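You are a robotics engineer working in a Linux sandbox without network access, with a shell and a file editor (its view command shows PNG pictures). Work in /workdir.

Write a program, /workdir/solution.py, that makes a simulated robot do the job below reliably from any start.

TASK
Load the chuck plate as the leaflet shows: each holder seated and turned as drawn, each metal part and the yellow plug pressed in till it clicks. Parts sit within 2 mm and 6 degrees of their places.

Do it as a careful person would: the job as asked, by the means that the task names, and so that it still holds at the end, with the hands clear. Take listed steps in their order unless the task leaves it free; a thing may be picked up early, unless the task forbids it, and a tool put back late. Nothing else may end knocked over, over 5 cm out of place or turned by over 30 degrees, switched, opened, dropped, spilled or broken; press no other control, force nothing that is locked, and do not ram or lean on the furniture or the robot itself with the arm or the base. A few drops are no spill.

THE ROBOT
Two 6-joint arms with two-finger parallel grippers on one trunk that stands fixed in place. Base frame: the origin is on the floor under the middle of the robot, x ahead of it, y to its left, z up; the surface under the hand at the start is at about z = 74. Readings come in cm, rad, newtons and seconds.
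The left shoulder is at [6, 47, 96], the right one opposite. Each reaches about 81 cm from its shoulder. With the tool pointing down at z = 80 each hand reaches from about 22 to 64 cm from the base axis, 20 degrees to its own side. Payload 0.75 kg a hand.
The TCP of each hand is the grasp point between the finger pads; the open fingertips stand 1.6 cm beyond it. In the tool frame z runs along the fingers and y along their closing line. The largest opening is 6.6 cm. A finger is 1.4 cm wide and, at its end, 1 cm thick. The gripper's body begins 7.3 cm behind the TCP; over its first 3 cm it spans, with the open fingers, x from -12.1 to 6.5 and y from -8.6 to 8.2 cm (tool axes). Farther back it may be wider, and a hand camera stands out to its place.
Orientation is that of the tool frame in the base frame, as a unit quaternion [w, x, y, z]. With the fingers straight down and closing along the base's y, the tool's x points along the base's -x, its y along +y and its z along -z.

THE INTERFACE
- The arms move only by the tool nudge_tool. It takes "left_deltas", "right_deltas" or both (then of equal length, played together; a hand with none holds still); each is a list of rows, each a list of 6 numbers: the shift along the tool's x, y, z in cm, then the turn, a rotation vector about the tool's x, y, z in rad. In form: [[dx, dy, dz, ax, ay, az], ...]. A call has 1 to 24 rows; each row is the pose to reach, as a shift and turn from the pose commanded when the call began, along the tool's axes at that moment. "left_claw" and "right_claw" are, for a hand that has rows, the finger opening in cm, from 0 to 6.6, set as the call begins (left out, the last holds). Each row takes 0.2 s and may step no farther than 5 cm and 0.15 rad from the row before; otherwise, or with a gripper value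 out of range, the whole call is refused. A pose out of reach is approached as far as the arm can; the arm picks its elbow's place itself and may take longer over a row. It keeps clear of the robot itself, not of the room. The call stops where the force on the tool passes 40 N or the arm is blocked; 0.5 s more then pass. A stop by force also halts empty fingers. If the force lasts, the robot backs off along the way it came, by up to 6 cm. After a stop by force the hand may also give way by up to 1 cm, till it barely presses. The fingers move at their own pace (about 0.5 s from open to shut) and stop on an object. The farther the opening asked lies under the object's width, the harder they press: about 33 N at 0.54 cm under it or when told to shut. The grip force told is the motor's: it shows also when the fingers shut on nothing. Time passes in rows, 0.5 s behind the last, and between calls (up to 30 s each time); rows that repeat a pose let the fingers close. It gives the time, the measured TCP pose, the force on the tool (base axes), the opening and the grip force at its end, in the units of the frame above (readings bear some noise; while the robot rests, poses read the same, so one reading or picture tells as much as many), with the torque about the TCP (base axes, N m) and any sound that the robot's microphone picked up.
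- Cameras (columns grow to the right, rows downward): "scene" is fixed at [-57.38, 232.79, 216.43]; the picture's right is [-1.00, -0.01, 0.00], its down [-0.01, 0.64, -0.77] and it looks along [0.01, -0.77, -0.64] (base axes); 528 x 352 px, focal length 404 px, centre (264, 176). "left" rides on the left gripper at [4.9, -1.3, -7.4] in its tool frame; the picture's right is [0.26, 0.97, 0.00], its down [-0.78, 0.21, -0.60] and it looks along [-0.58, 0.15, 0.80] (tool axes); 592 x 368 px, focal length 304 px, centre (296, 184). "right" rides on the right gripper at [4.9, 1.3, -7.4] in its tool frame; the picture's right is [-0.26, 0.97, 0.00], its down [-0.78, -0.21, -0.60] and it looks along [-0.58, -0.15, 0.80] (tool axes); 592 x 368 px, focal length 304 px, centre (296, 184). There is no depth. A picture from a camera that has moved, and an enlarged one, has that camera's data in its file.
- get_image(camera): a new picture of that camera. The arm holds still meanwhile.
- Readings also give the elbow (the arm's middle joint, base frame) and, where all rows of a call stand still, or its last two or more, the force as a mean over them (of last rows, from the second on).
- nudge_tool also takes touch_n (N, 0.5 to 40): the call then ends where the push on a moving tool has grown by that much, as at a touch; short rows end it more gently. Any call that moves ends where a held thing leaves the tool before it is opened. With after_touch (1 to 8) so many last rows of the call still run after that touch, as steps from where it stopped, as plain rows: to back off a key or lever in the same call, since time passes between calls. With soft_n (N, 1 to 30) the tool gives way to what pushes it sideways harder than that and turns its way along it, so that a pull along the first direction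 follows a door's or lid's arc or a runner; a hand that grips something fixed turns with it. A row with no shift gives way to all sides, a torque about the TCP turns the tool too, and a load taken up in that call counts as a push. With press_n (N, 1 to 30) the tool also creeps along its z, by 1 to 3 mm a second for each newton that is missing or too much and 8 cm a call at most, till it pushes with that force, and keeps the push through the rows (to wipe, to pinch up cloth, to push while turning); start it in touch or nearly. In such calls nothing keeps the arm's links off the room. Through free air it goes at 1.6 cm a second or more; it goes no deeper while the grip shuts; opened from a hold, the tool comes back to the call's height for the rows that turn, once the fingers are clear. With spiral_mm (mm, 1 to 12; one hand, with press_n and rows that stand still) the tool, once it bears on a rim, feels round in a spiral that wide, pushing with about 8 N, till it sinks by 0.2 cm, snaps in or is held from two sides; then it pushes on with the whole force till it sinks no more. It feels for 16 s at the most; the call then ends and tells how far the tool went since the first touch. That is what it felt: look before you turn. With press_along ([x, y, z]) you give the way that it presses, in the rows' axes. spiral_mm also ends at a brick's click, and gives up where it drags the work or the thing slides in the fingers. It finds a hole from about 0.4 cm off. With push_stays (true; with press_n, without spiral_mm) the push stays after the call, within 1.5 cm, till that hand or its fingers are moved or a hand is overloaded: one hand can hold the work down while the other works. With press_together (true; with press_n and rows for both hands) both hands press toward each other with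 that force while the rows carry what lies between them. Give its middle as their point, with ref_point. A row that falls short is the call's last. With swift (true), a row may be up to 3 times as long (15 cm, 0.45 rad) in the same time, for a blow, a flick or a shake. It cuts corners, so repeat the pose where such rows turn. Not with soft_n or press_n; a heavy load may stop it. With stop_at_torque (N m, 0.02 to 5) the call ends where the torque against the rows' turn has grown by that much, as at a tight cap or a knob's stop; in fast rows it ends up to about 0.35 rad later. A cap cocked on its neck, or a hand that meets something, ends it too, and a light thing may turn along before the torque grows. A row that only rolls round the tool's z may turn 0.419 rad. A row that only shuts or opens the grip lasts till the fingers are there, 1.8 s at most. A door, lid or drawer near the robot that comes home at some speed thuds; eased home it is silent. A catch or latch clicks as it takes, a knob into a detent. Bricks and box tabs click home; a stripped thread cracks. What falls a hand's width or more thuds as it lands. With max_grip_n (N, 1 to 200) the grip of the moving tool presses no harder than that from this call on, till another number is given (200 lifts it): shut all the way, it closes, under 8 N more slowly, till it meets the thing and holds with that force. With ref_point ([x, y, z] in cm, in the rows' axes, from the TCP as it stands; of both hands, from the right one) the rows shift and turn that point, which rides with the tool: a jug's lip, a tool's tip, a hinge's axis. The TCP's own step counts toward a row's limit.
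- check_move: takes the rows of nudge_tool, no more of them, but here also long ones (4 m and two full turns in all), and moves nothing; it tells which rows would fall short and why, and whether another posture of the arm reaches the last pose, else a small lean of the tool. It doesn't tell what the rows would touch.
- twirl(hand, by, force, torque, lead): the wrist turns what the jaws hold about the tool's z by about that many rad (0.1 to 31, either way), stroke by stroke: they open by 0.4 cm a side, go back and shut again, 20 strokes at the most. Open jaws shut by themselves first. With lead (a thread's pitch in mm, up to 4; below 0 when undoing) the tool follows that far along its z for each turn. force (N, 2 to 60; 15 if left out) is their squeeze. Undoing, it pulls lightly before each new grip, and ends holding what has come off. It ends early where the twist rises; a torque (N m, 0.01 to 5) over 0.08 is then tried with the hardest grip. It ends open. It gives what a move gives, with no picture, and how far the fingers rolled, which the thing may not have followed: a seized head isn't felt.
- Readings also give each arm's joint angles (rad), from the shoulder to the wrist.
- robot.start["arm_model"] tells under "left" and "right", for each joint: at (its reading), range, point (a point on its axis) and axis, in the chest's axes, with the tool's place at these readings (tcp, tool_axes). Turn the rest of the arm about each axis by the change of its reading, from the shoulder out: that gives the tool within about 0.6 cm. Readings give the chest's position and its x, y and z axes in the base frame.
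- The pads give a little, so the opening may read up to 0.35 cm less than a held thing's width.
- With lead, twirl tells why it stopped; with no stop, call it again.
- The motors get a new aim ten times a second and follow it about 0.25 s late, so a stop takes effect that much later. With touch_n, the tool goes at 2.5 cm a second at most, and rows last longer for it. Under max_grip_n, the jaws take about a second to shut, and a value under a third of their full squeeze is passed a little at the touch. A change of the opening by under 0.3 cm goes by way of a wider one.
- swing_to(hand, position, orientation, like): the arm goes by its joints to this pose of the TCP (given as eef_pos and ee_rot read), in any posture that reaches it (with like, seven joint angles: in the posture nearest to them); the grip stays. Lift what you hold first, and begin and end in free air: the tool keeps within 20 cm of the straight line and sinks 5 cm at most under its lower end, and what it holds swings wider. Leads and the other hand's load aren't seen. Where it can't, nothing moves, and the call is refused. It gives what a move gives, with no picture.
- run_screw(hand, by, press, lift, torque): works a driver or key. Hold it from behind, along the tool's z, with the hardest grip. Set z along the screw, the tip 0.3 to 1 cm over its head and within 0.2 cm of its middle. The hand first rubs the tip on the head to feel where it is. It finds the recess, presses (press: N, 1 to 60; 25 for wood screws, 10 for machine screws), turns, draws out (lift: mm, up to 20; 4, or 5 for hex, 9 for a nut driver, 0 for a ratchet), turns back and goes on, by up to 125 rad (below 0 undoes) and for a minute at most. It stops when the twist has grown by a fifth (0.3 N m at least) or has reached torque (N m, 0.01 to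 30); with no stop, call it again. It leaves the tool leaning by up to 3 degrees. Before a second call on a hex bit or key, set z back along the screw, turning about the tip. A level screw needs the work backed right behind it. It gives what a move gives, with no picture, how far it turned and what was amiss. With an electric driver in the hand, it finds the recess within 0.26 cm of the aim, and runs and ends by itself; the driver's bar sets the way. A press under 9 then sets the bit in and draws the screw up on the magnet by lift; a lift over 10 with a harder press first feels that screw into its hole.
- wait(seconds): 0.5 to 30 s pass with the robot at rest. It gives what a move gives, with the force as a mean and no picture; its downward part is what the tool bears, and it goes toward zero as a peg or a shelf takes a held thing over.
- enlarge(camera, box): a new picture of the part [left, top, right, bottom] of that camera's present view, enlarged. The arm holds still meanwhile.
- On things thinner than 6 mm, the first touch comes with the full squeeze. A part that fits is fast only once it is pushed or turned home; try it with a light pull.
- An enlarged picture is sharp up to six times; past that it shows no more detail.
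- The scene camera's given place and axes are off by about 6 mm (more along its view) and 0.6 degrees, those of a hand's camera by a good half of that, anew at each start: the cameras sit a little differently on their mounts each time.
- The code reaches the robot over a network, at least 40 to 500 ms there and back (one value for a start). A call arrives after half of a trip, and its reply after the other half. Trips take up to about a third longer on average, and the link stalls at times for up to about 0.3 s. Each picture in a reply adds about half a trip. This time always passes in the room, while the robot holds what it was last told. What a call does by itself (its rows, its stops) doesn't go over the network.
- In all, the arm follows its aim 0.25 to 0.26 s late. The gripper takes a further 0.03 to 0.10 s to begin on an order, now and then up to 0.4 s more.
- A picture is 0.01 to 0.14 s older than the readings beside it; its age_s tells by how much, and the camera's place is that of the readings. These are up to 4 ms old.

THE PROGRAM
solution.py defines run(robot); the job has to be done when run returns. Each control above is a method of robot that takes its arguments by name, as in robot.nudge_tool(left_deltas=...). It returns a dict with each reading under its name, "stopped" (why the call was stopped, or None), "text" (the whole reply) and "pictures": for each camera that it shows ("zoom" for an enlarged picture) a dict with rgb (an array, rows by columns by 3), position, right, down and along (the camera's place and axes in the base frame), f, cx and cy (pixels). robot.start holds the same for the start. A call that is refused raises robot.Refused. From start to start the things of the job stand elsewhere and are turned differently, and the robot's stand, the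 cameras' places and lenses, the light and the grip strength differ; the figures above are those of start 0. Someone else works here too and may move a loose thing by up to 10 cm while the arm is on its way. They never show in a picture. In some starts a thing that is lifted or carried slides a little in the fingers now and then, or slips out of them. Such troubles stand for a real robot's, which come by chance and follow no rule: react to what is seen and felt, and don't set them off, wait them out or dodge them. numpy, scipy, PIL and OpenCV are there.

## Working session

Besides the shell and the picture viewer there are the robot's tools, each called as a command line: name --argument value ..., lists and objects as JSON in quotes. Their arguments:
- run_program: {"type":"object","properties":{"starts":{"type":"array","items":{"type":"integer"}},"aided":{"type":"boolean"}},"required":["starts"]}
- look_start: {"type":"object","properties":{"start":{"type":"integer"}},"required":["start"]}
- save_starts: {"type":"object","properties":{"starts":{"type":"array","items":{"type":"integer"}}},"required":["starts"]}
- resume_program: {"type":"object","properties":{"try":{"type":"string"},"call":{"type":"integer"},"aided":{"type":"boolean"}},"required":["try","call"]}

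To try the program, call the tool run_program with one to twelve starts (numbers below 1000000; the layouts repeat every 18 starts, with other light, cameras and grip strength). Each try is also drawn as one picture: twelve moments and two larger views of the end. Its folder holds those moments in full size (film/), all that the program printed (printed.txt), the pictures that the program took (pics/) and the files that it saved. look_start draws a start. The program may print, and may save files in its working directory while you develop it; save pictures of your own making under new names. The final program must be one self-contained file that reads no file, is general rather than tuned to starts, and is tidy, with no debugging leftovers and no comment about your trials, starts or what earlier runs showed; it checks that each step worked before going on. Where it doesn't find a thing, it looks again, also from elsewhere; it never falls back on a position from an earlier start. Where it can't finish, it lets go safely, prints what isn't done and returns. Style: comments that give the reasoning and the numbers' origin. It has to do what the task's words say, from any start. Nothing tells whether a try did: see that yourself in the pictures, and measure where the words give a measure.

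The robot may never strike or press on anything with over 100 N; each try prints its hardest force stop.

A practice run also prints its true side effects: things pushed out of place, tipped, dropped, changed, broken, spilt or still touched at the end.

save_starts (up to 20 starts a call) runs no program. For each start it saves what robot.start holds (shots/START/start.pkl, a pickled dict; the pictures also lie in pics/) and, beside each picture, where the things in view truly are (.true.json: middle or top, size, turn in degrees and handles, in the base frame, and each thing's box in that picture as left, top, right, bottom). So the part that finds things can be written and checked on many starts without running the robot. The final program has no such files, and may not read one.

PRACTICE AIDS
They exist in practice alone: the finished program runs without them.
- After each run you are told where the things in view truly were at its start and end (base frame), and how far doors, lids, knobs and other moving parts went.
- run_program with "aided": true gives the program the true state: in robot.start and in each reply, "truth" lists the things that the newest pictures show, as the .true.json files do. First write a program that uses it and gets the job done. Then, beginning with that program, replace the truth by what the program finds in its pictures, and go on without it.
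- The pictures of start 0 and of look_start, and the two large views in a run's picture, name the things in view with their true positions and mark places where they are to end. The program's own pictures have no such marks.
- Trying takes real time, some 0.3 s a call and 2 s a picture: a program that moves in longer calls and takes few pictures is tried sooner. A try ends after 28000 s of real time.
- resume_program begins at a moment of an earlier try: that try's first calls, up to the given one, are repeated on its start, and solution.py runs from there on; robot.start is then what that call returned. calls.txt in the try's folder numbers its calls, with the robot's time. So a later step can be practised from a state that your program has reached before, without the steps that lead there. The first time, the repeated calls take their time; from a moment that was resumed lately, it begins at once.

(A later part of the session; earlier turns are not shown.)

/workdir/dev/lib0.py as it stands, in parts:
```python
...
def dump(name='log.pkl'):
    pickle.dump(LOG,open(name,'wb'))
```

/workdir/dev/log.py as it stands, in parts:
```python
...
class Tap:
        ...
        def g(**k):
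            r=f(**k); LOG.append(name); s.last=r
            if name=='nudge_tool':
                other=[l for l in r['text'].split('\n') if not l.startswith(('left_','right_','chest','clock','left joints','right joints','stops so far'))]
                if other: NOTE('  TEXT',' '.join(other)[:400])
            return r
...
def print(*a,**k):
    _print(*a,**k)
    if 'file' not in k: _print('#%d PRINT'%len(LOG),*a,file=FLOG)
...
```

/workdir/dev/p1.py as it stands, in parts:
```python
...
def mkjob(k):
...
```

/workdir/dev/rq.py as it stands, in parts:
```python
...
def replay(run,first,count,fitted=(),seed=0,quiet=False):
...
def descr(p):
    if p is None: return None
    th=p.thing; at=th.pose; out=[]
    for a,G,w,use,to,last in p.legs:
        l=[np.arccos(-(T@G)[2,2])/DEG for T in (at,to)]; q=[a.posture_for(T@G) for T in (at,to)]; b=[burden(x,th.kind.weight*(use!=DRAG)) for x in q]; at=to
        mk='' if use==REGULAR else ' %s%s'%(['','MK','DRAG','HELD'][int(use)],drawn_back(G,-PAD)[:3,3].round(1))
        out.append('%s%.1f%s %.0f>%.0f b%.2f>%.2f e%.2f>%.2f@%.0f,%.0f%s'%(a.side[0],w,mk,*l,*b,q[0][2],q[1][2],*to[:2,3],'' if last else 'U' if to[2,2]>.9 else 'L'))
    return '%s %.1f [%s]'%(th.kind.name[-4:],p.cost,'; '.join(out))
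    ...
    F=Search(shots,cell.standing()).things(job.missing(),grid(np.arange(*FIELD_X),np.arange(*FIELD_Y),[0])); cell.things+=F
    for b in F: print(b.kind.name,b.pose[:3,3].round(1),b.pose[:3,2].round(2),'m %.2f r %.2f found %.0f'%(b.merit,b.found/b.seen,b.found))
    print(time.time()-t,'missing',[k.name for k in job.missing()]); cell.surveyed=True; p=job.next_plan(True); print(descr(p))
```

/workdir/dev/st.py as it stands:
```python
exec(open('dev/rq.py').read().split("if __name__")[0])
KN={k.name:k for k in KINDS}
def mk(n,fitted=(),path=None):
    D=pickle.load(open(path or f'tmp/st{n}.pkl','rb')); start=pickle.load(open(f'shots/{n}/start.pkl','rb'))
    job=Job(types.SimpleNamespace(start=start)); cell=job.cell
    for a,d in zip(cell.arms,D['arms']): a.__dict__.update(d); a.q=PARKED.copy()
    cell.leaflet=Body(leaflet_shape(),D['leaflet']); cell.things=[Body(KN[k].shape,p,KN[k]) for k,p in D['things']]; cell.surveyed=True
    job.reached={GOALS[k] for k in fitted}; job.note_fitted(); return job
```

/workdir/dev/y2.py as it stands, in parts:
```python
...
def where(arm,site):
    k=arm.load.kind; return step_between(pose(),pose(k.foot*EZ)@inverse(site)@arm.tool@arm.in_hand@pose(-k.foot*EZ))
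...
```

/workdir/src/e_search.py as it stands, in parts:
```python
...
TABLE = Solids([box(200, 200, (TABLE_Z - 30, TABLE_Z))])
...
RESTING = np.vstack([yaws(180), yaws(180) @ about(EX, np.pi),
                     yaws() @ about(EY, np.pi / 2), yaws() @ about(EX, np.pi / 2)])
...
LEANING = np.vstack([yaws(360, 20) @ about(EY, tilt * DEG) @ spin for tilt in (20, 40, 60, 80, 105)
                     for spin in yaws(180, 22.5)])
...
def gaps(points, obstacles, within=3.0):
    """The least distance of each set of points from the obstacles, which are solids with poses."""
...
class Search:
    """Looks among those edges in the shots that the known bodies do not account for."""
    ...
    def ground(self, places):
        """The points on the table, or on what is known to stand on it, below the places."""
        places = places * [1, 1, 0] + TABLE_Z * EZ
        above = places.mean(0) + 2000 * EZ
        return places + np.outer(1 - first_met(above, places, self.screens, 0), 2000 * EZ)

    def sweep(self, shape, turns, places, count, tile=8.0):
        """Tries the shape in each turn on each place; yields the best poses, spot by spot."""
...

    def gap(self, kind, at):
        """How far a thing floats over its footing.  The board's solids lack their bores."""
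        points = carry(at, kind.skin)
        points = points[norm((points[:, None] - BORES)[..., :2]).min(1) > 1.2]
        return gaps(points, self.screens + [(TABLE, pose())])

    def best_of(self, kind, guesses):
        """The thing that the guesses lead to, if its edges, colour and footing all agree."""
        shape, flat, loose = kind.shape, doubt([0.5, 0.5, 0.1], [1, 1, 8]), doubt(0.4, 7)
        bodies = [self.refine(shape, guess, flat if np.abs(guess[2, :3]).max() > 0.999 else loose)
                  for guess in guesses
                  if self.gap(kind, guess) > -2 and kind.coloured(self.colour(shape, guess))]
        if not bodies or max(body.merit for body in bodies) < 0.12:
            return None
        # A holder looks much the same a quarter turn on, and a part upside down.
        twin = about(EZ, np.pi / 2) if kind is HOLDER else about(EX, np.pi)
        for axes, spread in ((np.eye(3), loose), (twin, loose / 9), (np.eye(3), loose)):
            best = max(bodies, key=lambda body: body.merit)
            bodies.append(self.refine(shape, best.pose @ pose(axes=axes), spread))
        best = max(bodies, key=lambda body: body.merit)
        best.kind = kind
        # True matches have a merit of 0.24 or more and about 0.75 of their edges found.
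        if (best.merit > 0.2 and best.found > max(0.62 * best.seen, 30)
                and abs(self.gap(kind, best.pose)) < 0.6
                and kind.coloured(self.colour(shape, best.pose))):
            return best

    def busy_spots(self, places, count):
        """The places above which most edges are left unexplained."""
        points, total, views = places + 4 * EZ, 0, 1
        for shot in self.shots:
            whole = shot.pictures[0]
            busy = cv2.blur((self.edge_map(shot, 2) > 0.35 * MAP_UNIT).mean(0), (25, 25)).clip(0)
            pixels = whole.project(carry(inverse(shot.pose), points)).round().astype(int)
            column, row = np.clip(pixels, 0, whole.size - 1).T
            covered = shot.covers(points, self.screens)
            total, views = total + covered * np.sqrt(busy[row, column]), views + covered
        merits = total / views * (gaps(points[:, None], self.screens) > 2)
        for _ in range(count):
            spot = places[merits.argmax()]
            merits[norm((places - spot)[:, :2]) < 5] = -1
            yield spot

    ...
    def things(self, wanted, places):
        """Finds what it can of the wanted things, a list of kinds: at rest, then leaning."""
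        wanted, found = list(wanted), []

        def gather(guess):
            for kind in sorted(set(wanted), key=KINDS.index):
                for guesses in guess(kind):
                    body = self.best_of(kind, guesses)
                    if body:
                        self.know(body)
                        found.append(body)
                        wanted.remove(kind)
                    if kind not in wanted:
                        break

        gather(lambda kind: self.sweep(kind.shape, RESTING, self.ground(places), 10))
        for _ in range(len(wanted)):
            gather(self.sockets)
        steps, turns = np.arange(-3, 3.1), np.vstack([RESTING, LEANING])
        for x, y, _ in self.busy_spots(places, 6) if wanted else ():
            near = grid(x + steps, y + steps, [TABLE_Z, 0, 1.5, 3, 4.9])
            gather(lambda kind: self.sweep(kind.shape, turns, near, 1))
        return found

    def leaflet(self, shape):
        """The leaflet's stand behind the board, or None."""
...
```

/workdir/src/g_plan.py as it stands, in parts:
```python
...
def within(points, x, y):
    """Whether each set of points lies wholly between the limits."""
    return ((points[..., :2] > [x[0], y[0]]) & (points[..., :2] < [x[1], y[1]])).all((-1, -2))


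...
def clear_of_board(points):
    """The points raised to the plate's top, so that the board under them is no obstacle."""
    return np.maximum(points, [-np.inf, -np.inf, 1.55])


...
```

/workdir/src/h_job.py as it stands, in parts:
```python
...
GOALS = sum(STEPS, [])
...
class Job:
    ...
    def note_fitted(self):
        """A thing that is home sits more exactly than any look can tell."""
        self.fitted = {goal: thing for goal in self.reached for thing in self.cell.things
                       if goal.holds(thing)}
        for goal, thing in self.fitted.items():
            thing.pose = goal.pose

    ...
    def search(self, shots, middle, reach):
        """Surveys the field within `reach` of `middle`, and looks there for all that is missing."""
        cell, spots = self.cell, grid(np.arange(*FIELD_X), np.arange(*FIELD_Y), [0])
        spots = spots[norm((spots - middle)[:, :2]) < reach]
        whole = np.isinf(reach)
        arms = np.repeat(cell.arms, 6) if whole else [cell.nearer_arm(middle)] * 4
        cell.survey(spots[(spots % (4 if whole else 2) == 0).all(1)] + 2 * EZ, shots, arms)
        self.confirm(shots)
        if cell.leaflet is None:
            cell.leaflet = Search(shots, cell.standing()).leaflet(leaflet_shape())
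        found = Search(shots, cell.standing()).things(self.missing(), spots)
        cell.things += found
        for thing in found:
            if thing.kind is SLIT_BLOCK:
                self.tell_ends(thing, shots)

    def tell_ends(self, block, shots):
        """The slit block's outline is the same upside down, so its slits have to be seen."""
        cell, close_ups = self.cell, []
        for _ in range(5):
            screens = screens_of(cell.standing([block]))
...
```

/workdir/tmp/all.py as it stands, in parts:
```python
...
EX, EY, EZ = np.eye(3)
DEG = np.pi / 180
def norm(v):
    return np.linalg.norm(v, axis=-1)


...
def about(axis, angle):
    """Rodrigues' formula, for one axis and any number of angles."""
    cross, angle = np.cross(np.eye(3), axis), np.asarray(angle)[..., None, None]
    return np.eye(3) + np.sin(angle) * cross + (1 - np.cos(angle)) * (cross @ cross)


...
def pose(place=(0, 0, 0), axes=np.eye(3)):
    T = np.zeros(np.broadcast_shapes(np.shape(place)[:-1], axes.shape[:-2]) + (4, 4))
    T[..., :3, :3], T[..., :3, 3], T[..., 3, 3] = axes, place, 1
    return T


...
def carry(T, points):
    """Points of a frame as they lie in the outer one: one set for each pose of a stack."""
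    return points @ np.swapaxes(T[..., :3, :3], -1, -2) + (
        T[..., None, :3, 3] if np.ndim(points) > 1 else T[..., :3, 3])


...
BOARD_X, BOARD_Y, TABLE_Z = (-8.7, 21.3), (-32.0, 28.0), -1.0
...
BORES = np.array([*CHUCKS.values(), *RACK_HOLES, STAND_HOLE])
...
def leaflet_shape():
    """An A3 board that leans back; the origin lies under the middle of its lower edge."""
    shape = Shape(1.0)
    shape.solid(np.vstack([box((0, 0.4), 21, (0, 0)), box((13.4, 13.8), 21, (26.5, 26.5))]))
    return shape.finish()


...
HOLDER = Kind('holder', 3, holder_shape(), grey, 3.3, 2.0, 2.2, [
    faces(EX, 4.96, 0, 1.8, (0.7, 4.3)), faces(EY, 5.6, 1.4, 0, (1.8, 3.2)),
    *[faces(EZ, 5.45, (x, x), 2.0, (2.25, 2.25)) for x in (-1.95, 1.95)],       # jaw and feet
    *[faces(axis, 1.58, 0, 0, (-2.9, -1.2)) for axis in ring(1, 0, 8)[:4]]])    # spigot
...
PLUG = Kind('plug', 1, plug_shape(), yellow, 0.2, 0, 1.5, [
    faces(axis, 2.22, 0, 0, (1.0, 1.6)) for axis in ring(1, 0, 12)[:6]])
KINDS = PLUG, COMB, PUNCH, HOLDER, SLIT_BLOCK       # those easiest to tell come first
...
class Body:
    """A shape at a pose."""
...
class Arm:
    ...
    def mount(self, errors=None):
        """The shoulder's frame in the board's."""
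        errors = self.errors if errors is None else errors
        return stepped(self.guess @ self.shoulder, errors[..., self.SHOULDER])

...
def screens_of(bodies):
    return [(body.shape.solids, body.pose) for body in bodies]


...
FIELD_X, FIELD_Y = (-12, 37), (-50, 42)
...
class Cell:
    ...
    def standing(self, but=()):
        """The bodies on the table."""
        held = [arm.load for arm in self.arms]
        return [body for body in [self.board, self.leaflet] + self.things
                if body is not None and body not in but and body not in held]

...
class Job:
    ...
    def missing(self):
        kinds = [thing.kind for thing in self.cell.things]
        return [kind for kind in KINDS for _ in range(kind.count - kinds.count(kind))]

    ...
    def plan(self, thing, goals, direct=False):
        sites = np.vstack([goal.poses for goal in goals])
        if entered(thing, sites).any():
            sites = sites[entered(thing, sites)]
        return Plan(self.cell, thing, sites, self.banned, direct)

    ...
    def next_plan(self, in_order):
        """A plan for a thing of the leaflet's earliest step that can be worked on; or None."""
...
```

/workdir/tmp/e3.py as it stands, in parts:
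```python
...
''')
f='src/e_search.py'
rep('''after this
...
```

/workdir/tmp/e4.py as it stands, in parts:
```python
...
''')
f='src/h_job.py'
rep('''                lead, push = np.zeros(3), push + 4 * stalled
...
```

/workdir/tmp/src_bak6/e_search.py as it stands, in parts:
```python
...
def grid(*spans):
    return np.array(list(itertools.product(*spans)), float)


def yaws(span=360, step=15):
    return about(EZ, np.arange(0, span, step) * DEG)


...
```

View /workdir/tmp/s.png

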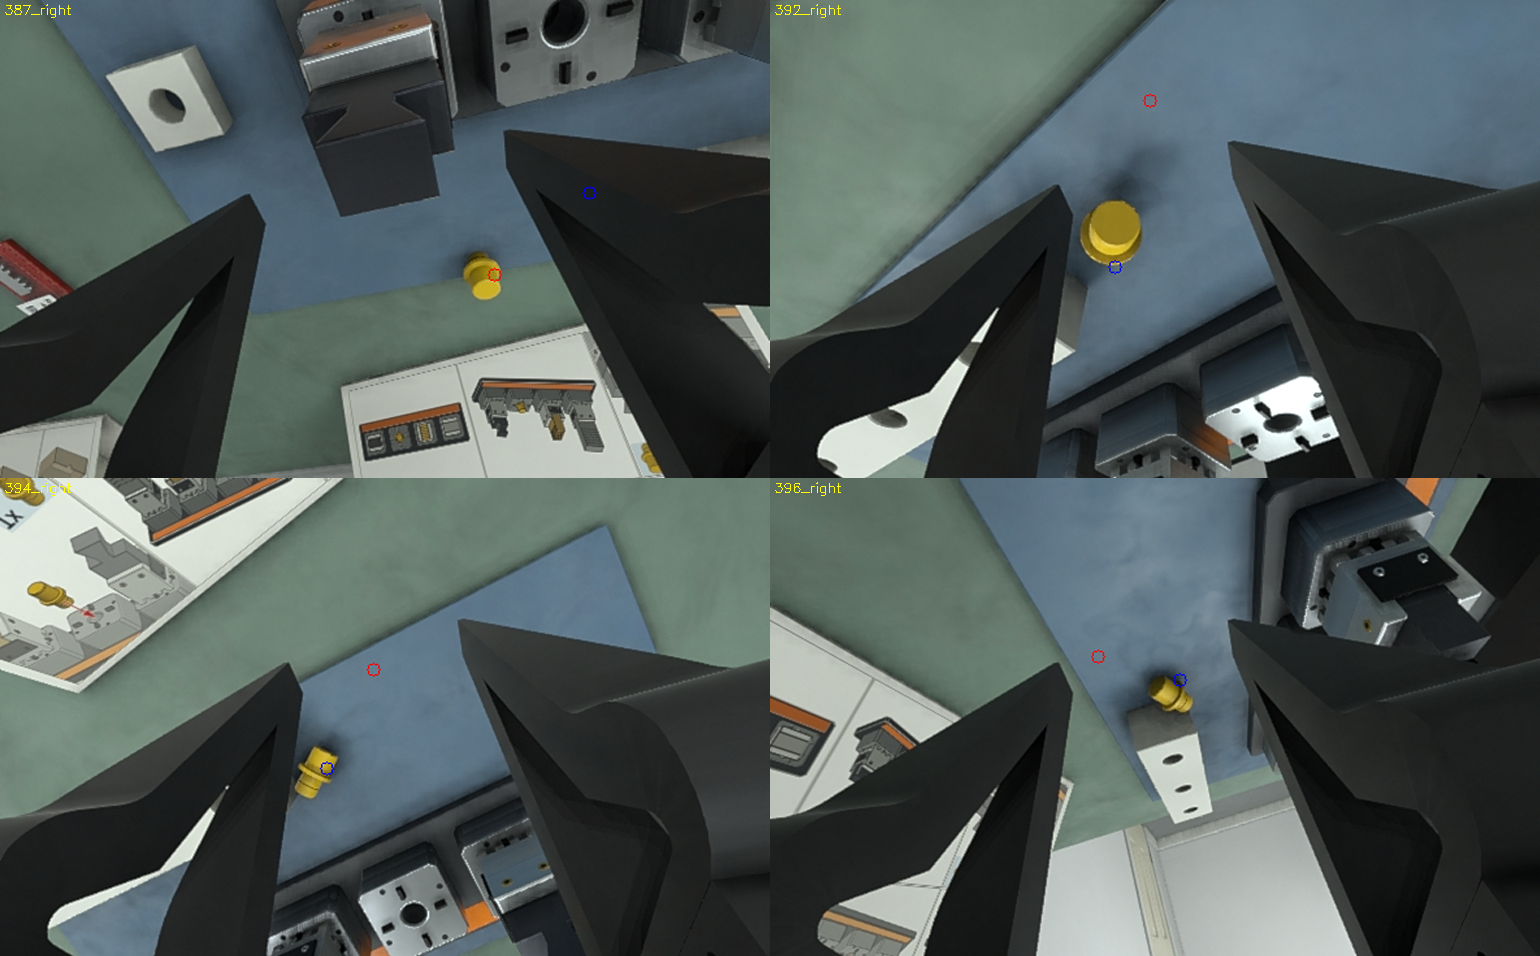

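```bash
cd /workdir; cp -r src tmp/src_bak9
sed -n 56,80p src/g_plan.py; cat src/d_vision.py
```

```text
def stopovers(thing, standing):
    """Poses on the board in which a thing could be set down, and what speaks against each."""
    kind, obstacles = thing.kind, screens_of(standing)
    spots = grid(*(np.arange(low + 3, high - 2, 3) for low, high in (BOARD_X, BOARD_Y)), [0])
    spots = spots[gaps(spots[:, None] + np.outer([3.1, 4.5, 7], EZ), obstacles) > 2.9]
    spins = yaws(360, 30 if kind is PLUG else 20)
    # The plug would roll, and a holder topple off its spigot; that lies down, or goes into the
    # rack or a chuck.  Of two like sides, the one that is now higher stays up.
    lying = [spins @ about(EX, np.copysign(np.pi / 2, thing.pose[2, 1])),
             spins @ about(EY, np.copysign(np.pi / 2, -thing.pose[2, 0]))]
    turns = np.vstack(lying * (kind is not PLUG) + [spins] * (kind is not HOLDER))
    rises = -(kind.shape.corners @ turns[:, 2].T).min(0)
    sites = pose(spots[:, None] + np.outer(rises, EZ), turns).reshape(-1, 4, 4)
    points = carry(sites, kind.skin[::3])
    sites = sites[within(points, BOARD_X, BOARD_Y)
                  & (gaps(clear_of_board(points), obstacles, 1.5) >= 1.5)]
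    if kind is not HOLDER:
        return sites, np.full(len(sites), 0.5)
    holes = np.vstack([pose(hole + 0.56 * EZ, spins) for hole in RACK_HOLES]
                      + [pose(top + SEATS[HOLDER] * EZ, yaws(360, 90)) for top in CHUCKS.values()])
    holes = holes[gaps(carry(holes, kind.skin), obstacles[1:]) > 1.0]
    return np.vstack([sites, holes]), np.r_[np.full(len(sites), 0.5), np.zeros(len(holes))]


def stations(tools, whence=None):
# ----------------------------------------------------------------------------------------------
# Seeing.  The metal things mirror the table and the board, so their colours tell little, but
# their edges are sharp.  A search tries many poses against maps of edges; a fit then draws the
# best ones onto the edges to a fraction of a pixel.
# ----------------------------------------------------------------------------------------------

DIRECTIONS = 12             # edges are sorted by direction, in steps of 15 degrees
MAP_UNIT = 120              # a search holds dozens of maps, so they are kept as bytes
RANDOM = np.random.default_rng(0)


class Picture:
    def __init__(self, data):
        self.rgb, self.focal = data['rgb'], data['f']
        self.centre = np.array([data['cx'], data['cy']]) - 0.5      # pixel 0 spans 0 to 1
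        self.size = np.array(self.rgb.shape[1::-1])

    def tone(self):
        """The root of the colours, in which an edge in the shade is as strong as a lit one."""
        return cv2.GaussianBlur(np.sqrt(self.rgb.astype(np.float32) / 255), (0, 0), 0.7)

    def project(self, seen):
        return self.focal * seen[..., :2] / np.maximum(seen[..., 2:], 0.5) + self.centre

    def holds(self, pixels, margin=4):
        return ((pixels > margin) & (pixels < self.size - 1 - margin)).all(-1)


def across_edges(seen, tangents):
    """The normals in the picture of edges given in the camera's frame, scaled by foreshortening."""
    along = tangents[..., :2] - seen[..., :2] * tangents[..., 2:] / np.maximum(seen[..., 2:], 0.5)
    return along[..., ::-1] * [-1, 1]


def direction_of(normals):
    return np.round(np.arctan2(normals[..., 1], normals[..., 0]) / np.pi * DIRECTIONS
                    ).astype(int) % DIRECTIONS


def first_met(eye, points, screens, swell=-0.03):
    """As Solids.entry, for a list of solids with their poses."""
    share = np.ones(len(points))
    for solids, T in screens:
        back = inverse(T)
        share = np.minimum(share, solids.entry(carry(back, eye), carry(back, points), swell))
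    return share


def screens_of(bodies):
    return [(body.shape.solids, body.pose) for body in bodies]


class Shot:
    """The pictures that a hand's camera took from one pose: the whole view, then enlargements."""

    def __init__(self, arm, picture, other_arm):
        self.pictures = [Picture(picture)]
        self.pose, self.covariance = arm.camera()
        # The own fingers ride with the camera, so they are kept in its frame.
        self.fingers = [(solids, inverse(self.pose) @ T) for solids, T in arm.fingers()]
        self.others = other_arm.parts()

    def sees(self, points, screens):
        """Which points nothing hides.  The robot's parts are taken 1.5 mm larger for safety."""
        robot = [(solids, self.pose @ T) for solids, T in self.fingers] + self.others
        eye = self.pose[:3, 3]
        return np.minimum(first_met(eye, points, robot, 0.15), first_met(eye, points, screens)) >= 1

    def covers(self, points, screens, margin=4):
        """Which points lie in the whole view, with nothing in front of them."""
        seen, whole = carry(inverse(self.pose), points), self.pictures[0]
        covered = (seen[:, 2] > 2) & whole.holds(whole.project(seen), margin)
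        covered[covered] = self.sees(points[covered], screens)
        return covered

    def edges(self, body, screens):
        """The numbers of the body's edge points that are in sight in the whole view."""
        some = body.shape.showing(carry(inverse(body.pose), self.pose[:3, 3]))
        return some[self.covers(carry(body.pose, body.shape.points[some]), screens)]

    def edge_map(self, tolerance):
        """For each direction and pixel, how much an edge there speaks for a pose.

        A clear edge within the tolerance counts about 0.7.  The mean of the surroundings is taken
        off, so that print and clutter count no more than a blank, or what the fingers hide.
        """
        picture = self.pictures[0]
        tone = picture.tone()
        gx, gy = (cv2.Sobel(tone, -1, *order) / 8 for order in ((1, 0), (0, 1)))
        xx, yy, xy = (gx * gx).sum(2), (gy * gy).sum(2), (gx * gy).sum(2)
        strength, angle = np.sqrt(xx + yy), np.arctan2(2 * xy, xx - yy) / 2
        # The grain sets the median, and an edge is to stand well above it.
        strength = strength ** 2 / (strength ** 2 + (0.006 + 2 * np.median(strength)) ** 2)
        hidden = np.zeros(tone.shape[:2], np.uint8)
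        for solids, T in self.fingers:
            for corners in solids.corners:
                outline = picture.project(carry(T, corners)).astype(np.int32)
                cv2.fillConvexPoly(hidden, cv2.convexHull(outline), 1)
        free = 1 - cv2.dilate(hidden, np.ones((15, 15), np.uint8))
        free[[0, -1]] = free[:, [0, -1]] = 0
        reach = cv2.getStructuringElement(cv2.MORPH_ELLIPSE, (2 * tolerance - 1,) * 2)
        layers = np.zeros((DIRECTIONS, *free.shape), np.int8)
        for k, layer in enumerate(layers):
            match = free * strength * cv2.pow(np.cos(angle - k * np.pi / DIRECTIONS), 20)
            match = cv2.GaussianBlur(cv2.dilate(match, reach), (0, 0), 0.5 * tolerance)
            match -= cv2.blur(match, (12 * tolerance + 9,) * 2)
            layer[:] = np.rint(MAP_UNIT * free * match)
        return layers

    def evidence(self, edge_map, points, tangents, shifts):
        """The map's value at each edge point, for each shift of the points: (..., shifts)."""
        picture, back = self.pictures[0], inverse(self.pose)
        seen = carry(back, points).astype(np.float32)
        layer = direction_of(across_edges(seen, tangents @ back[:3, :3].T))
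        shifts = (shifts @ back[:3, :3].T).astype(np.float32)
        scale = picture.focal / np.maximum(seen[..., 2:] + shifts[:, 2], 0.5)
        column, row = (np.clip((seen[..., k, None] + shifts[:, k]) * scale
                               + np.float32(picture.centre[k] + 0.5), 0, picture.size[k] - 1
                               ).astype(np.int32) for k in (0, 1))
        width, height = picture.size
        row += (layer * height).astype(np.int32)[..., None]
        return edge_map.take(row * int(width) + column) * np.float32(1 / MAP_UNIT)


def nearest_edges(tone, pixels, normals, reach):
    """How far along each normal the picture's edge lies, and how clear it is (0 to 1)."""
    steps = np.arange(-reach - 1, reach + 1.01, 0.5)
    profile = 0
    for aside in (-1.2, 0, 1.2):                     # three parallel lines even out the grain
        at = pixels + aside * normals[:, ::-1] * [-1, 1]
        at = (at[:, None] + steps[:, None] * normals[:, None]).astype(np.float32)
        profile = profile + cv2.remap(tone, at, None, cv2.INTER_LINEAR,
                                      borderMode=cv2.BORDER_REPLICATE) / 3
    slope = norm(profile[:, 2:] - profile[:, :-2])
    left, middle, right, steps = slope[:, :-2], slope[:, 1:-1], slope[:, 2:], steps[2:-2]
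    merit = ((middle >= right) & (middle > left)) * np.minimum(middle, 0.06) * np.exp(
        -(steps / reach) ** 2)
    best = np.arange(len(pixels)), merit.argmax(1)
    peak = 0.25 * (left - right)[best] / np.minimum((left - 2 * middle + right)[best], -1e-6)
    clear = np.clip((middle[best] - 0.006) / 0.03, 0, 1) * (merit[best] > 0)
    return steps[best[1]] + np.clip(peak, -0.25, 0.25), clear


def fit(shots, bodies, free, screens, reaches=(5, 4, 3, 2, 2, 1.5)):
    """Draws the bodies' edges onto those of the shots, by least squares.

    `free` gives the prior covariance of each shot or body that may move.  Each of these gets
    `covariance` (afterwards) and `measured` (by the pictures alone).  Each body gets `seen`, the
    length of its edges in sight over all shots, and `found`, how much of that lies on an edge.
    """
    slots = {item: slice(6 * k, 6 * k + 6) for k, item in enumerate(free)}
    priors = {item: item.pose for item in free}
    tones = {picture: picture.tone() for shot in shots for picture in shot.pictures}
    for count, reach in enumerate(reaches):
        if count in (0, len(reaches) // 2):
            sight = {(shot, body): shot.edges(body, screens + screens_of(
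                [other for other in bodies if other is not body]))
                for shot in shots for body in bodies}
        normal, pull = np.zeros((6 * len(free),) * 2), np.zeros(6 * len(free))
        for body in bodies:
            body.seen = body.found = 1e-6
        for (shot, body), some in sight.items():
            relative = inverse(shot.pose) @ body.pose
            for picture in shot.pictures[::-1]:      # each point counts in its largest picture
                seen = carry(relative, body.shape.points[some])
                shown = picture.holds(picture.project(seen))
                used, seen, some = some[shown], seen[shown], some[~shown]
                if not len(used):
                    continue
                normals = across_edges(seen, body.shape.tangents[used] @ relative[:3, :3].T)
                lengths, normals = body.shape.lengths[used] * norm(normals), unit(normals)
                pixels_per_cm = picture.focal / seen[:, 2]
                # Roundings and small errors of the shapes take up more pixels in a close view.
                blur = np.sqrt(1 + (np.median(pixels_per_cm) / 30) ** 2)
                offsets, clear = nearest_edges(tones[picture], picture.project(seen), normals,
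                                               reach * blur)
                body.seen += lengths.sum()
                body.found += (lengths * np.minimum(2 * clear, 1))[np.abs(offsets) < blur].sum()
                # About eight pixels of an edge make one measurement that is good to half a pixel.
                weights = (clear * np.minimum(lengths * pixels_per_cm / 8, 1) / (0.5 * blur) ** 2
                           / (1 + (offsets / (0.3 * reach * blur)) ** 2))
                slopes = pixels_per_cm[:, None] * np.c_[
                    normals, -(normals * seen[:, :2]).sum(1) / seen[:, 2]] @ shot.pose[:3, :3].T
                points, rows = carry(shot.pose, seen), np.zeros((len(used), len(pull)))
                for item, sign in ((body, 1), (shot, -1)):
                    if item in free:
                        rows[:, slots[item]] = sign * np.c_[
                            slopes, np.cross(points - item.pose[:3, 3], slopes)]
                normal += rows.T @ (rows * weights[:, None])
                pull += rows.T @ (weights * offsets)
        for item, slot in slots.items():
            item.measured = inverse(normal[slot, slot] + 1e-4 * np.eye(6))
            normal[slot, slot] += inverse(free[item])
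            pull[slot] += inverse(free[item]) @ step_between(item.pose, priors[item])
        covariance = inverse(normal)
        for item, slot in slots.items():
            item.pose = stepped(item.pose, (covariance @ pull)[slot])
            item.covariance = covariance[slot, slot]


def home_in(merit, start, covariance, count=1500):
    """The best pose near `start`, by sampling ever more narrowly round the best samples so far."""
    steps = RANDOM.multivariate_normal(np.zeros(6), covariance, count)
    information = inverse(covariance)
    for shrink, tolerance in ((0.3, 5), (0.2, 5), (0.12, 3), (0.08, 3), (0.04, 2), (0.02, 2)):
        merits = merit(stepped(start, steps), tolerance)
        # Among poses that do about equally well, the one nearer to the start is preferred.
        merits -= 0.01 * np.abs(merits).max() * ((steps @ information) * steps).sum(1) / 2
        best = steps[np.argsort(-merits)[:count // 60]]
        steps = best[RANDOM.integers(len(best), size=count)] + RANDOM.multivariate_normal(
            np.zeros(6), shrink ** 2 * covariance + 0.2 * np.cov(best.T), count)
        steps[:len(best)] = best
    return stepped(start, best[0])
```

```bash
cd /workdir; python - <<'E'
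import re
p='src/e_search.py'; s=open(p).read()
old=s[s.index("    def gap(self, kind, at):"):s.index("    def best_of(")]
new='''    def gap(self, kind, at):
        """How far a thing floats over its footing.  The board's solids lack their bores."""
        points = carry(at, kind.skin)[:, None]
        each = gaps(points, self.screens + [(TABLE, pose())])
        return np.where(norm((points - BORES)[..., :2]).min(1) > 1.2, each, each.clip(0)).min()

'''
s=s.replace(old,new)
s=s.replace("points, total, views = places + 4 * EZ, 0, 1","points, total, views = places + 4 * EZ, 0, 1")
old=s[s.index("        gather(lambda kind: self.sweep(kind.shape, RESTING"):s.index("        return found\n")]
new='''        gather(lambda kind: self.sweep(kind.shape, RESTING, self.ground(places), 10))
        for _ in range(len(wanted)):
            gather(self.sockets)
        steps, turns = np.arange(-3, 3.1), np.vstack([RESTING, LEANING])
        for x, y, _ in self.busy_spots(self.ground(places), 6) if wanted else ():
            # The lowest corner of a leaning thing may be anywhere below the tops nearby.
            top = self.ground(grid(x + 2 * steps, y + 2 * steps, [0]))[:, 2].max()
            near = grid(x + steps, y + steps, np.arange(TABLE_Z, top + 0.6, 1.2))
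            gather(lambda kind: self.sweep(kind.shape, turns, near, 1))
'''
s=s.replace(old,new)
open(p,'w').write(s)
E
cat > tmp/q3.py <<'E'
exec(open('dev/st.py').read())
job,shots=replay('runs/045_start126',int(sys.argv[1]),13,[0,1],quiet=True); cell=job.cell
cell.leaflet=Search(shots,cell.standing()).leaflet(leaflet_shape())
_b=Search.busy_spots
def bs(s,p,c):
    for x in _b(s,p,c): print('busy',x); yield x
Search.busy_spots=bs
_r=Search.refine
def rf(s,shape,g,sp):
    b=_r(s,shape,g,sp)
    if shape is HOLDER.shape and b.merit>0.1: print('   ',g[:3,3].round(1),b.pose[:3,3].round(1),b.pose[:3,2].round(2),'%.2f %.2f gap %.2f'%(b.merit,b.found/b.seen,s.gap(HOLDER,b.pose)))
    return b
Search.refine=rf
t=time.time()
F=Search(shots,cell.standing()).things(job.missing(),grid(np.arange(*FIELD_X),np.arange(*FIELD_Y),[0])); cell.things+=F; cell.surveyed=True
print(time.time()-t)
for b in F: print(b.kind.name,b.pose[:3,3].round(1),b.pose[:3,2].round(2),'m %.2f r %.2f found %.0f'%(b.merit,b.found/b.seen,b.found))
pickle.dump(dict(arms=[{k:v for k,v in a.__dict__.items() if k not in('robot','load')} for a in cell.arms],leaflet=cell.leaflet.pose,things=[(b.kind.name,b.pose) for b in cell.things]),open('tmp/st126.pkl','wb'))
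print(descr(job.next_plan(True)))
E
(python tmp/q3.py 347 > tmp/o1.txt 2>&1 & python tmp/q3.py 431 > tmp/o2.txt 2>&1; wait); cat tmp/o1.txt tmp/o2.txt
```

```text
busy [13.   19.    4.75]
    [16.  21.   7.5] [16.  20.9  8. ] [ 0.06 -0.42  0.91] 0.30 0.75 gap 0.00
    [16.  20.   8.7] [16.1 20.4  8. ] [ 0.07 -0.23  0.97] 0.11 0.42 gap -1.71
    [16.  20.9  8. ] [16. 21.  8.] [ 0.06 -0.42  0.91] 0.30 0.75 gap 0.00
    [16.  20.9  8. ] [16.  20.9  8. ] [ 0.06 -0.41  0.91] 0.10 0.50 gap 0.00
    [16.  20.9  8. ] [16.  20.9  8. ] [ 0.06 -0.42  0.91] 0.30 0.75 gap 0.00
busy [ 14. -49.  -1.]
busy [  1. -49.  -1.]
busy [17.   23.    4.75]
busy [18.   18.    4.75]
busy [35.  0. -1.]
77.04564833641052
plug [11.  -8.9  2.1] [-0.01 -0.02  1.  ] m 0.41 r 0.66 found 143
brass comb [ 25.7 -25.8   2.4] [-0.01  0.01  1.  ] m 0.41 r 0.90 found 345
dovetail punch [  5.3 -24.    3.8] [0. 0. 1.] m 0.34 r 0.78 found 234
slit block [15.6 -3.8  5.1] [-0. -0.  1.] m 0.38 r 0.86 found 254
holder [16.  20.9  8. ] [ 0.06 -0.42  0.91] m 0.30 r 0.75 found 492
lder 5.7 [l5.0 35>30 b0.76>0.92 e1.55>1.10@1,-14]
busy [18.   23.    4.75]
    [17.  20.   7.5] [16.7 20.7  8.2] [-0.09 -0.41  0.91] 0.21 0.57 gap -1.30
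    [16.7 20.7  8.2] [16.1 21.   8. ] [ 0.06 -0.42  0.91] 0.31 0.87 gap 0.00
    [16.1 21.   8. ] [16.1 21.   8. ] [ 0.08 -0.43  0.9 ] 0.12 0.55 gap 0.00
    [16.1 21.   8. ] [16.  20.9  8. ] [ 0.06 -0.41  0.91] 0.31 0.86 gap 0.00
busy [14.   20.    4.75]
busy [  9. -49.  -1.]
busy [  1. -49.  -1.]
busy [ -3. -45.  -1.]
busy [35. 12. -1.]
83.99436688423157
plug [11.1 -8.9  2.1] [-0.02 -0.    1.  ] m 0.54 r 0.78 found 204
brass comb [ 25.7 -25.8   2.4] [-0.01 -0.    1.  ] m 0.35 r 0.79 found 279
dovetail punch [  5.3 -24.    3.9] [-0.01  0.01  1.  ] m 0.40 r 0.88 found 261
slit block [15.6 -3.8  5.1] [-0.  0.  1.] m 0.42 r 0.87 found 279
holder [16.  20.9  8. ] [ 0.06 -0.41  0.91] m 0.31 r 0.86 found 578
lder 5.7 [l5.0 35>30 b0.76>0.92 e1.54>1.10@1,-14]
```

```bash
cd /workdir; python - <<'E'
p='src/e_search.py'; s=open(p).read()
s=s.replace("self.busy_spots(self.ground(places), 6)","self.busy_spots(self.ground(places), 8)")
open(p,'w').write(s)
p='src/g_plan.py'; s=open(p).read()
old=s[s.index("    spins = yaws(360, 30 if kind is PLUG else 20)"):s.index("    rises = -(kind.shape.corners @ turns[:, 2].T).min(0)\n    sites = pose(spots")]
new='''    # The plug lies on its flange and on the rim of its knob, and so 12 degrees past level.
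    spins, tilt = (yaws(360, 30), 102 * DEG) if kind is PLUG else (yaws(360, 20), 90 * DEG)
    # Of two like sides, the one that is now higher stays up.  A holder would topple off its
    # spigot, so it stands only in the rack or in a chuck.
    turns = np.vstack([spins @ about(EX, np.copysign(tilt, thing.pose[2, 1])),
                       spins @ about(EY, np.copysign(tilt, -thing.pose[2, 0]))]
                      + [spins] * (kind is not HOLDER))
'''
s=s.replace(old,new)
s=s.replace('''    if kind is not HOLDER:
        return sites, np.full(len(sites), 0.5)
''','''    if kind is not HOLDER:
        return sites, 0.5 + 2 * (kind is PLUG) * (sites[:, 2, 2] < 0.5)     # there it may roll
''')
open(p,'w').write(s)
p='src/h_job.py'; s=open(p).read()
s=s.replace('''                self.tell_ends(thing, shots)

''','''                self.tell_ends(thing, shots)
            if thing.kind is PLUG:
                # It is round, so its y axis may be taken as level, as the fingers need it to be.
                thing.pose = thing.pose @ pose(axes=about(EZ, np.arctan2(*thing.pose[2, 1::-1])))

''',1)
open(p,'w').write(s)
E
cat > dev/mc.py <<'E'
# Monte Carlo of the planner: mc.py KIND N seed [x0 x1]
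exec(open('dev/p1.py').read().split("if __name__")[0])
name,N,seed=sys.argv[1],int(sys.argv[2]),int(sys.argv[3]); xr=list(map(float,sys.argv[4:6])) or [-7,30]
kind=[k for k in KINDS if name in k.name][0]; rng=np.random.default_rng(seed); bad=0
for n in range(N):
    k=int(rng.integers(18)); job=mkjob(k); cell=job.cell
    mine=[g for g in GOALS if g.kind is kind]; goal=mine[rng.integers(len(mine))]
    done=[g for g in (GOALS[:3] if kind is HOLDER else GOALS[:6]) if g is not goal]
    cell.things=[Body(g.kind.shape,g.pose,g.kind) for g in done]; job.reached=set(done); job.note_fitted()
    while True:
        yaw=about(EZ,rng.uniform(0,7))
        R=yaw@(about(EY,-102*DEG) if kind is PLUG else [about(EY,np.pi/2),about(EX,np.pi/2),about(EY,np.pi/2),about(EX,np.pi)][rng.integers(4)])
        xy=np.array([rng.uniform(*xr),rng.uniform(-36,32),0]); rise=-(kind.shape.corners@R[2]).min()
        ok=False
        for z in (-1,0):
            T=pose(xy+(z+rise)*EZ,R); P=carry(T,kind.skin)
            inb=within(T[None,:3,3],BOARD_X,BOARD_Y)
            if (z==0)==inb and gaps(P+0.05*EZ,screens_of(cell.standing()))>0: ok=True; break
        if ok: break
    th=Body(kind.shape,T,kind); cell.things.append(th); t=time.time(); p=job.plan(th,[goal])
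    r=min(norm((a.mount()[:3,3]-xy)[:2]) for a in cell.arms)
    if not p.legs: bad+=1
    if not p.legs or p.cost>28: print(k,xy[:2].round(1),z,'z',R[:,2].round(2),'xz %.0f'%R[2,0],'r%.0f'%r,'gap%.1f'%gaps(clear_of_board(P),screens_of(cell.standing([th]))),descr(p),'%.0fs'%(time.time()-t),flush=True)
print(name,'bad',bad,'of',N)
E
(timeout 550 python dev/mc.py plug 40 1 > tmp/o1.txt 2>&1 & timeout 550 python dev/mc.py plug 40 2 > tmp/o2.txt 2>&1; wait); cat tmp/o1.txt tmp/o2.txt
```

```text
8 [ 8.7 20.3] 0 z [ 0.56 -0.8  -0.21] xz 1 r49 gap1.5 plug inf [] 38s
9 [ 13.3 -34.1] -1 z [ 0.94 -0.27 -0.21] xz 1 r45 gap1.5 plug 33.0 [r2.2 18>18 b0.58>0.66 e1.84>1.41@12,-26L; r2.2 42>60 b0.60>0.57 e1.75>1.88@9,-26U; r2.2 0>0 b0.60>0.70 e1.67>1.21@1,-4] 11s
13 [28.6 13.3] -1 z [-0.82 -0.54 -0.21] xz 1 r73 gap3.0 plug inf [] 5s
9 [24.6 22.6] -1 z [-0.82 -0.53 -0.21] xz 1 r58 gap1.5 plug 35.0 [l2.2 8>8 b0.80>0.56 e0.61>1.81@6,25L; l2.2 42>60 b0.51>0.52 e2.08>2.07@6,25U; l2.2 10>10 b0.57>0.78 e1.76>0.81@1,-4] 11s
0 [8.6 4.1] 0 z [-0.98  0.02 -0.21] xz 1 r54 gap0.7 plug 39.3 [l2.2 18>18 b0.77>0.43 e0.82>2.20@-6,25L; l2.2 42>60 b0.37>0.52 e2.51>2.04@6,25U; l2.2 0>0 b0.53>0.75 e1.90>0.97@1,-4] 19s
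8 [25.8  8.9] -1 z [-0.86  0.47 -0.21] xz 1 r70 gap2.2 plug inf [] 5s
4 [ 23.5 -24.8] -1 z [-0.89 -0.42 -0.21] xz 1 r64 gap1.5 plug 47.0 [r2.2 MK[0. 0. 1.] 23>23 b0.78>0.72 e1.01>1.26@15,-26L; r2.2 42>60 b0.69>0.55 e1.44>1.94@-6,-26U; l2.2 20>20 b0.78>0.44 e0.95>2.21@6,25U; l2.2 0>0 b0.48>0.63 e2.03>1.50@1,-4] 13s
4 [  7.7 -35.6] -1 z [-0.31 -0.93 -0.21] xz 1 r45 gap1.5 plug 33.7 [r2.2 2>2 b0.59>0.69 e1.73>1.33@9,-26L; r2.2 42>60 b0.63>0.55 e1.72>1.94@-6,-26U; l2.2 20>20 b0.78>0.44 e0.95>2.21@6,25U; l2.2 0>0 b0.48>0.63 e2.03>1.50@1,-4] 11s
11 [25.1  7. ] -1 z [ 0.97 -0.12 -0.21] xz 1 r71 gap1.6 plug inf [] 5s
4 [ 29.9 -19.5] -1 z [-0.19 -0.96 -0.21] xz 1 r73 gap3.0 plug 71.4 [r2.2 MK[0.  0.  1.3] 48>48 b0.83>0.68 e0.84>1.63@18,-26L; r2.2 42>60 b0.73>0.55 e1.28>1.94@-6,-26U; l2.2 20>20 b0.78>0.44 e0.95>2.21@6,25U; l2.2 0>0 b0.48>0.63 e2.03>1.50@1,-4] 8s
2 [17.6 -5. ] 0 z [ 0.96 -0.19 -0.21] xz 1 r64 gap1.5 plug 35.8 [r2.2 28>28 b0.82>0.72 e0.65>1.12@15,-26L; r2.2 42>60 b0.64>0.57 e1.61>1.88@9,-26U; r2.2 0>0 b0.60>0.70 e1.67>1.20@1,-4] 13s
6 [27.  10.9] -1 z [ 0.5   0.84 -0.21] xz 1 r67 gap3.0 plug inf [] 4s
6 [ 11.1 -21.5] 0 z [-0.84 -0.5  -0.21] xz 1 r58 gap1.5 plug 35.8 [r2.2 32>70 b0.66>0.59 e1.65>1.97@9,-26U; r2.2 40>40 b0.66>0.78 e1.54>0.92@1,-4] 10s
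9 [28.7 -8.7] -1 z [-0.49 -0.85 -0.21] xz 1 r70 gap3.0 plug 35.0 [r2.2 MK[0.  0.  1.2] 36>66 b0.83>0.61 e0.75>1.85@18,-26U; r2.2 0>0 b0.71>0.70 e1.21>1.21@1,-4] 9s
5 [ 7.4 30.3] -1 z [-0.9   0.38 -0.21] xz 1 r43 gap1.5 plug inf [] 34s
0 [ 12.3 -15. ] 0 z [-0.14  0.97 -0.21] xz 1 r56 gap1.5 plug 33.1 [r2.2 38>38 b0.71>0.75 e1.36>1.03@18,-26L; r2.2 42>60 b0.76>0.58 e0.88>1.89@9,-26U; r2.2 0>0 b0.62>0.76 e1.57>0.91@1,-4] 16s
11 [ 27.8 -22.3] -1 z [ 0.91 -0.36 -0.21] xz 1 r61 gap3.0 plug 28.1 [r2.2 18>18 b0.79>0.63 e0.87>1.56@12,-26L; r2.2 42>60 b0.59>0.56 e1.79>1.90@9,-26U; r2.2 0>0 b0.56>0.64 e1.79>1.46@1,-4] 7s
0 [11.3 30.1] -1 z [-0.97 -0.11 -0.21] xz 1 r43 gap1.5 plug 62.7 [l2.2 MK[0. 0. 1.] 12>12 b0.55>0.59 e1.89>1.68@9,25L; l2.2 42>60 b0.48>0.52 e2.23>2.04@6,25U; l2.2 0>0 b0.53>0.75 e1.90>0.97@1,-4] 13s
17 [20.7 -5.9] 0 z [ 0.41 -0.89 -0.21] xz 1 r62 gap1.5 plug 34.4 [r2.2 MK[0.  0.  1.2] 38>65 b0.80>0.58 e0.75>1.91@15,-26U; r2.2 0>0 b0.64>0.64 e1.50>1.44@1,-4] 12s
12 [ 2.7 21.7] 0 z [-0.74 -0.64 -0.21] xz 1 r45 gap1.2 plug inf [] 44s
3 [22.8  6.9] -1 z [ 0.45  0.87 -0.21] xz 1 r69 gap1.5 plug inf [] 9s
12 [24.9 13.8] -1 z [ 0.45  0.87 -0.21] xz 1 r67 gap1.9 plug inf [] 10s
14 [ -5.7 -23.3] 0 z [ 0.41  0.89 -0.21] xz 1 r30 gap1.5 plug 28.1 [r2.2 8>8 b0.40>0.57 e2.35>1.79@9,-26L; r2.2 42>60 b0.54>0.59 e1.95>1.80@12,-26U; r2.2 0>0 b0.59>0.63 e1.68>1.48@1,-4] 12s
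1 [ -4.  -21.3] 0 z [-0.97 -0.14 -0.21] xz 1 r40 gap1.3 plug 33.9 [r2.2 12>12 b0.49>0.60 e2.08>1.74@9,-26L; r2.2 42>60 b0.57>0.57 e1.89>1.89@9,-26U; r2.2 0>0 b0.62>0.75 e1.58>0.94@1,-4] 28s
2 [10.1 24.1] 0 z [ 0.95 -0.23 -0.21] xz 1 r46 gap0.5 plug 44.5 [l2.2 MK[0. 0. 1.] 7>7 b0.61>0.57 e1.69>1.77@6,25L; l2.2 42>60 b0.52>0.53 e2.04>2.03@6,25U; l2.2 10>10 b0.56>0.79 e1.80>0.73@1,-4] 20s
2 [ 23.6 -31.8] -1 z [-0.97 -0.15 -0.21] xz 1 r56 gap1.5 plug 31.3 [r2.2 22>22 b0.66>0.57 e1.58>1.84@9,-26L; r2.2 42>60 b0.57>0.57 e1.89>1.88@9,-26U; r2.2 0>0 b0.60>0.70 e1.67>1.20@1,-4] 13s
5 [28.6 15.2] -1 z [-0.78 -0.59 -0.21] xz 1 r69 gap0.6 plug inf [] 7s
plug bad 10 of 40
4 [ 20.  -23.2] 0 z [ 0.48  0.85 -0.21] xz 1 r63 gap1.5 plug 34.8 [r2.2 28>28 b0.78>0.78 e1.06>1.00@15,-20L; l2.2 52>50 b0.81>0.51 e0.90>2.01@6,25U; l2.2 0>0 b0.48>0.63 e2.03>1.50@1,-4] 8s
15 [9.  9.5] 0 z [-0.49 -0.85 -0.21] xz 1 r54 gap1.3 plug inf [] 17s
0 [16.4 29.8] -1 z [ 0.96 -0.18 -0.21] xz 1 r48 gap1.5 plug inf [] 7s
15 [26.  16.7] -1 z [ 0.89  0.41 -0.21] xz 1 r64 gap2.5 plug 53.3 [l2.2 MK[0. 0. 1.] 17>17 b0.82>0.46 e0.66>2.13@-6,25L; l2.2 42>60 b0.39>0.53 e2.47>2.02@6,25U; l2.2 10>10 b0.57>0.79 e1.78>0.70@1,-4] 14s
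12 [27.2 -4. ] -1 z [ 0.6  -0.77 -0.21] xz 1 r68 gap3.0 plug inf [] 5s
10 [ -3.1 -22.3] 0 z [-0.72 -0.67 -0.21] xz 1 r35 gap1.1 plug 46.8 [r2.2 MK[0.  0.  1.6] 11>11 b0.41>0.60 e2.32>1.74@9,-23L; r2.2 42>60 b0.61>0.57 e1.71>1.93@12,-29U; r2.2 0>0 b0.64>0.63 e1.53>1.48@1,-4] 13s
12 [ 8.  -0.9] 0 z [ 0.2   0.96 -0.21] xz 1 r56 gap0.7 plug inf [] 18s
10 [23.7 -2.1] -1 z [ 0.4   0.89 -0.21] xz 1 r68 gap1.5 plug 48.7 [r2.2 MK[0.  0.  1.1] 35>35 b0.82>0.71 e0.76>1.15@12,-26L; r2.2 42>60 b0.65>0.57 e1.55>1.93@12,-29U; r2.2 0>0 b0.64>0.63 e1.53>1.48@1,-4] 10s
12 [26.2 20.8] -1 z [ 0.98  0.05 -0.21] xz 1 r65 gap2.8 plug inf [] 32s
6 [ 23.8 -29.2] -1 z [-0.97 -0.14 -0.21] xz 1 r65 gap1.5 plug 29.6 [r2.2 12>12 b0.82>0.68 e0.63>1.42@12,-29L; r2.2 52>50 b0.61>0.77 e1.87>1.01@1,-4] 8s
5 [16.  -1.7] 0 z [ 0.94  0.27 -0.21] xz 1 r61 gap0.7 plug inf [] 9s
8 [11.7 29.6] -1 z [ 0.37  0.9  -0.21] xz 1 r47 gap1.0 plug inf [] 27s
9 [27.3 17.4] -1 z [ 0.47 -0.86 -0.21] xz 1 r63 gap3.0 plug 38.1 [l2.2 18>18 b0.82>0.47 e0.64>2.10@-6,25L; l2.2 42>60 b0.37>0.52 e2.52>2.07@6,25U; l2.2 10>10 b0.57>0.78 e1.76>0.81@1,-4] 12s
4 [  4.  -35.3] -1 z [-0.97 -0.09 -0.21] xz 1 r43 gap1.8 plug 33.6 [r2.2 2>2 b0.56>0.69 e1.86>1.33@9,-26L; r2.2 42>60 b0.63>0.55 e1.72>1.94@-6,-26U; l2.2 20>20 b0.78>0.44 e0.95>2.21@6,25U; l2.2 0>0 b0.48>0.63 e2.03>1.50@1,-4] 9s
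11 [-4.9 30.8] -1 z [-0.7  -0.68 -0.21] xz 1 r33 gap1.5 plug 47.4 [l2.2 MK[0. 0. 1.] 7>7 b0.45>0.50 e2.18>2.04@-3,25L; l2.2 42>60 b0.52>0.55 e2.01>2.00@6,25U; l2.2 40>40 b0.54>0.81 e1.97>0.65@1,-4] 14s
14 [ -1.5 -21.7] 0 z [-0.98 -0.05 -0.21] xz 1 r34 gap1.3 plug 38.5 [r2.2 22>22 b0.39>0.54 e2.41>1.94@9,-26L; r2.2 42>60 b0.54>0.59 e1.95>1.80@12,-26U; r2.2 0>0 b0.59>0.63 e1.68>1.48@1,-4] 13s
12 [9.9 9.5] 0 z [-0.27 -0.94 -0.21] xz 1 r59 gap1.4 plug inf [] 18s
3 [25.1 18. ] -1 z [-0.98 -0.04 -0.21] xz 1 r64 gap1.6 plug 36.0 [l2.2 12>12 b0.82>0.53 e0.61>1.94@0,25L; l2.2 42>60 b0.55>0.54 e1.90>2.01@6,25U; l2.2 40>40 b0.54>0.80 e1.98>0.71@1,-4] 15s
4 [ 15.7 -30.1] 0 z [-0.83 -0.51 -0.21] xz 1 r55 gap1.5 plug 33.8 [r2.2 2>2 b0.72>0.69 e1.22>1.33@9,-26L; r2.2 42>60 b0.63>0.55 e1.72>1.94@-6,-26U; l2.2 20>20 b0.78>0.44 e0.95>2.21@6,25U; l2.2 0>0 b0.48>0.63 e2.03>1.50@1,-4] 13s
9 [23.5  1.2] -1 z [-0.78  0.59 -0.21] xz 1 r69 gap1.5 plug inf [] 9s
8 [ 8.  30.3] -1 z [-0.72  0.66 -0.21] xz 1 r43 gap1.5 plug inf [] 30s
6 [-5.4 24. ] 0 z [-0.86 -0.46 -0.21] xz 1 r32 gap1.5 plug 31.2 [l2.2 22>22 b0.39>0.52 e2.41>1.98@3,25L; l2.2 42>60 b0.53>0.58 e1.96>1.80@6,25U; l2.2 0>0 b0.57>0.73 e1.77>1.07@1,-4] 16s
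4 [ 27.9 -19.4] -1 z [-0.86 -0.46 -0.21] xz 1 r71 gap3.0 plug 42.6 [r2.2 MK[0.  0.  1.3] 36>66 b0.83>0.80 e0.74>0.96@12,-8U; l2.2 0>0 b0.78>0.63 e0.77>1.50@1,-4] 17s
11 [ 26.  -19.6] -1 z [-0.13  0.97 -0.21] xz 1 r60 gap3.0 plug 40.1 [r2.2 MK[0. 0. 1.] 18>18 b0.79>0.70 e0.78>1.26@15,-23L; r2.2 42>60 b0.63>0.56 e1.64>1.90@9,-26U; r2.2 0>0 b0.56>0.64 e1.79>1.46@1,-4] 17s
2 [26.8 14.1] -1 z [ 0.93  0.3  -0.21] xz 1 r65 gap3.0 plug 61.7 [l2.2 MK[0. 0. 1.] 20>20 b0.82>0.54 e0.63>1.95@6,25L; l2.2 32>70 b0.59>0.59 e1.73>1.70@3,25U; l2.2 10>10 b0.50>0.79 e1.99>0.73@1,-4] 21s
plug bad 10 of 40
```

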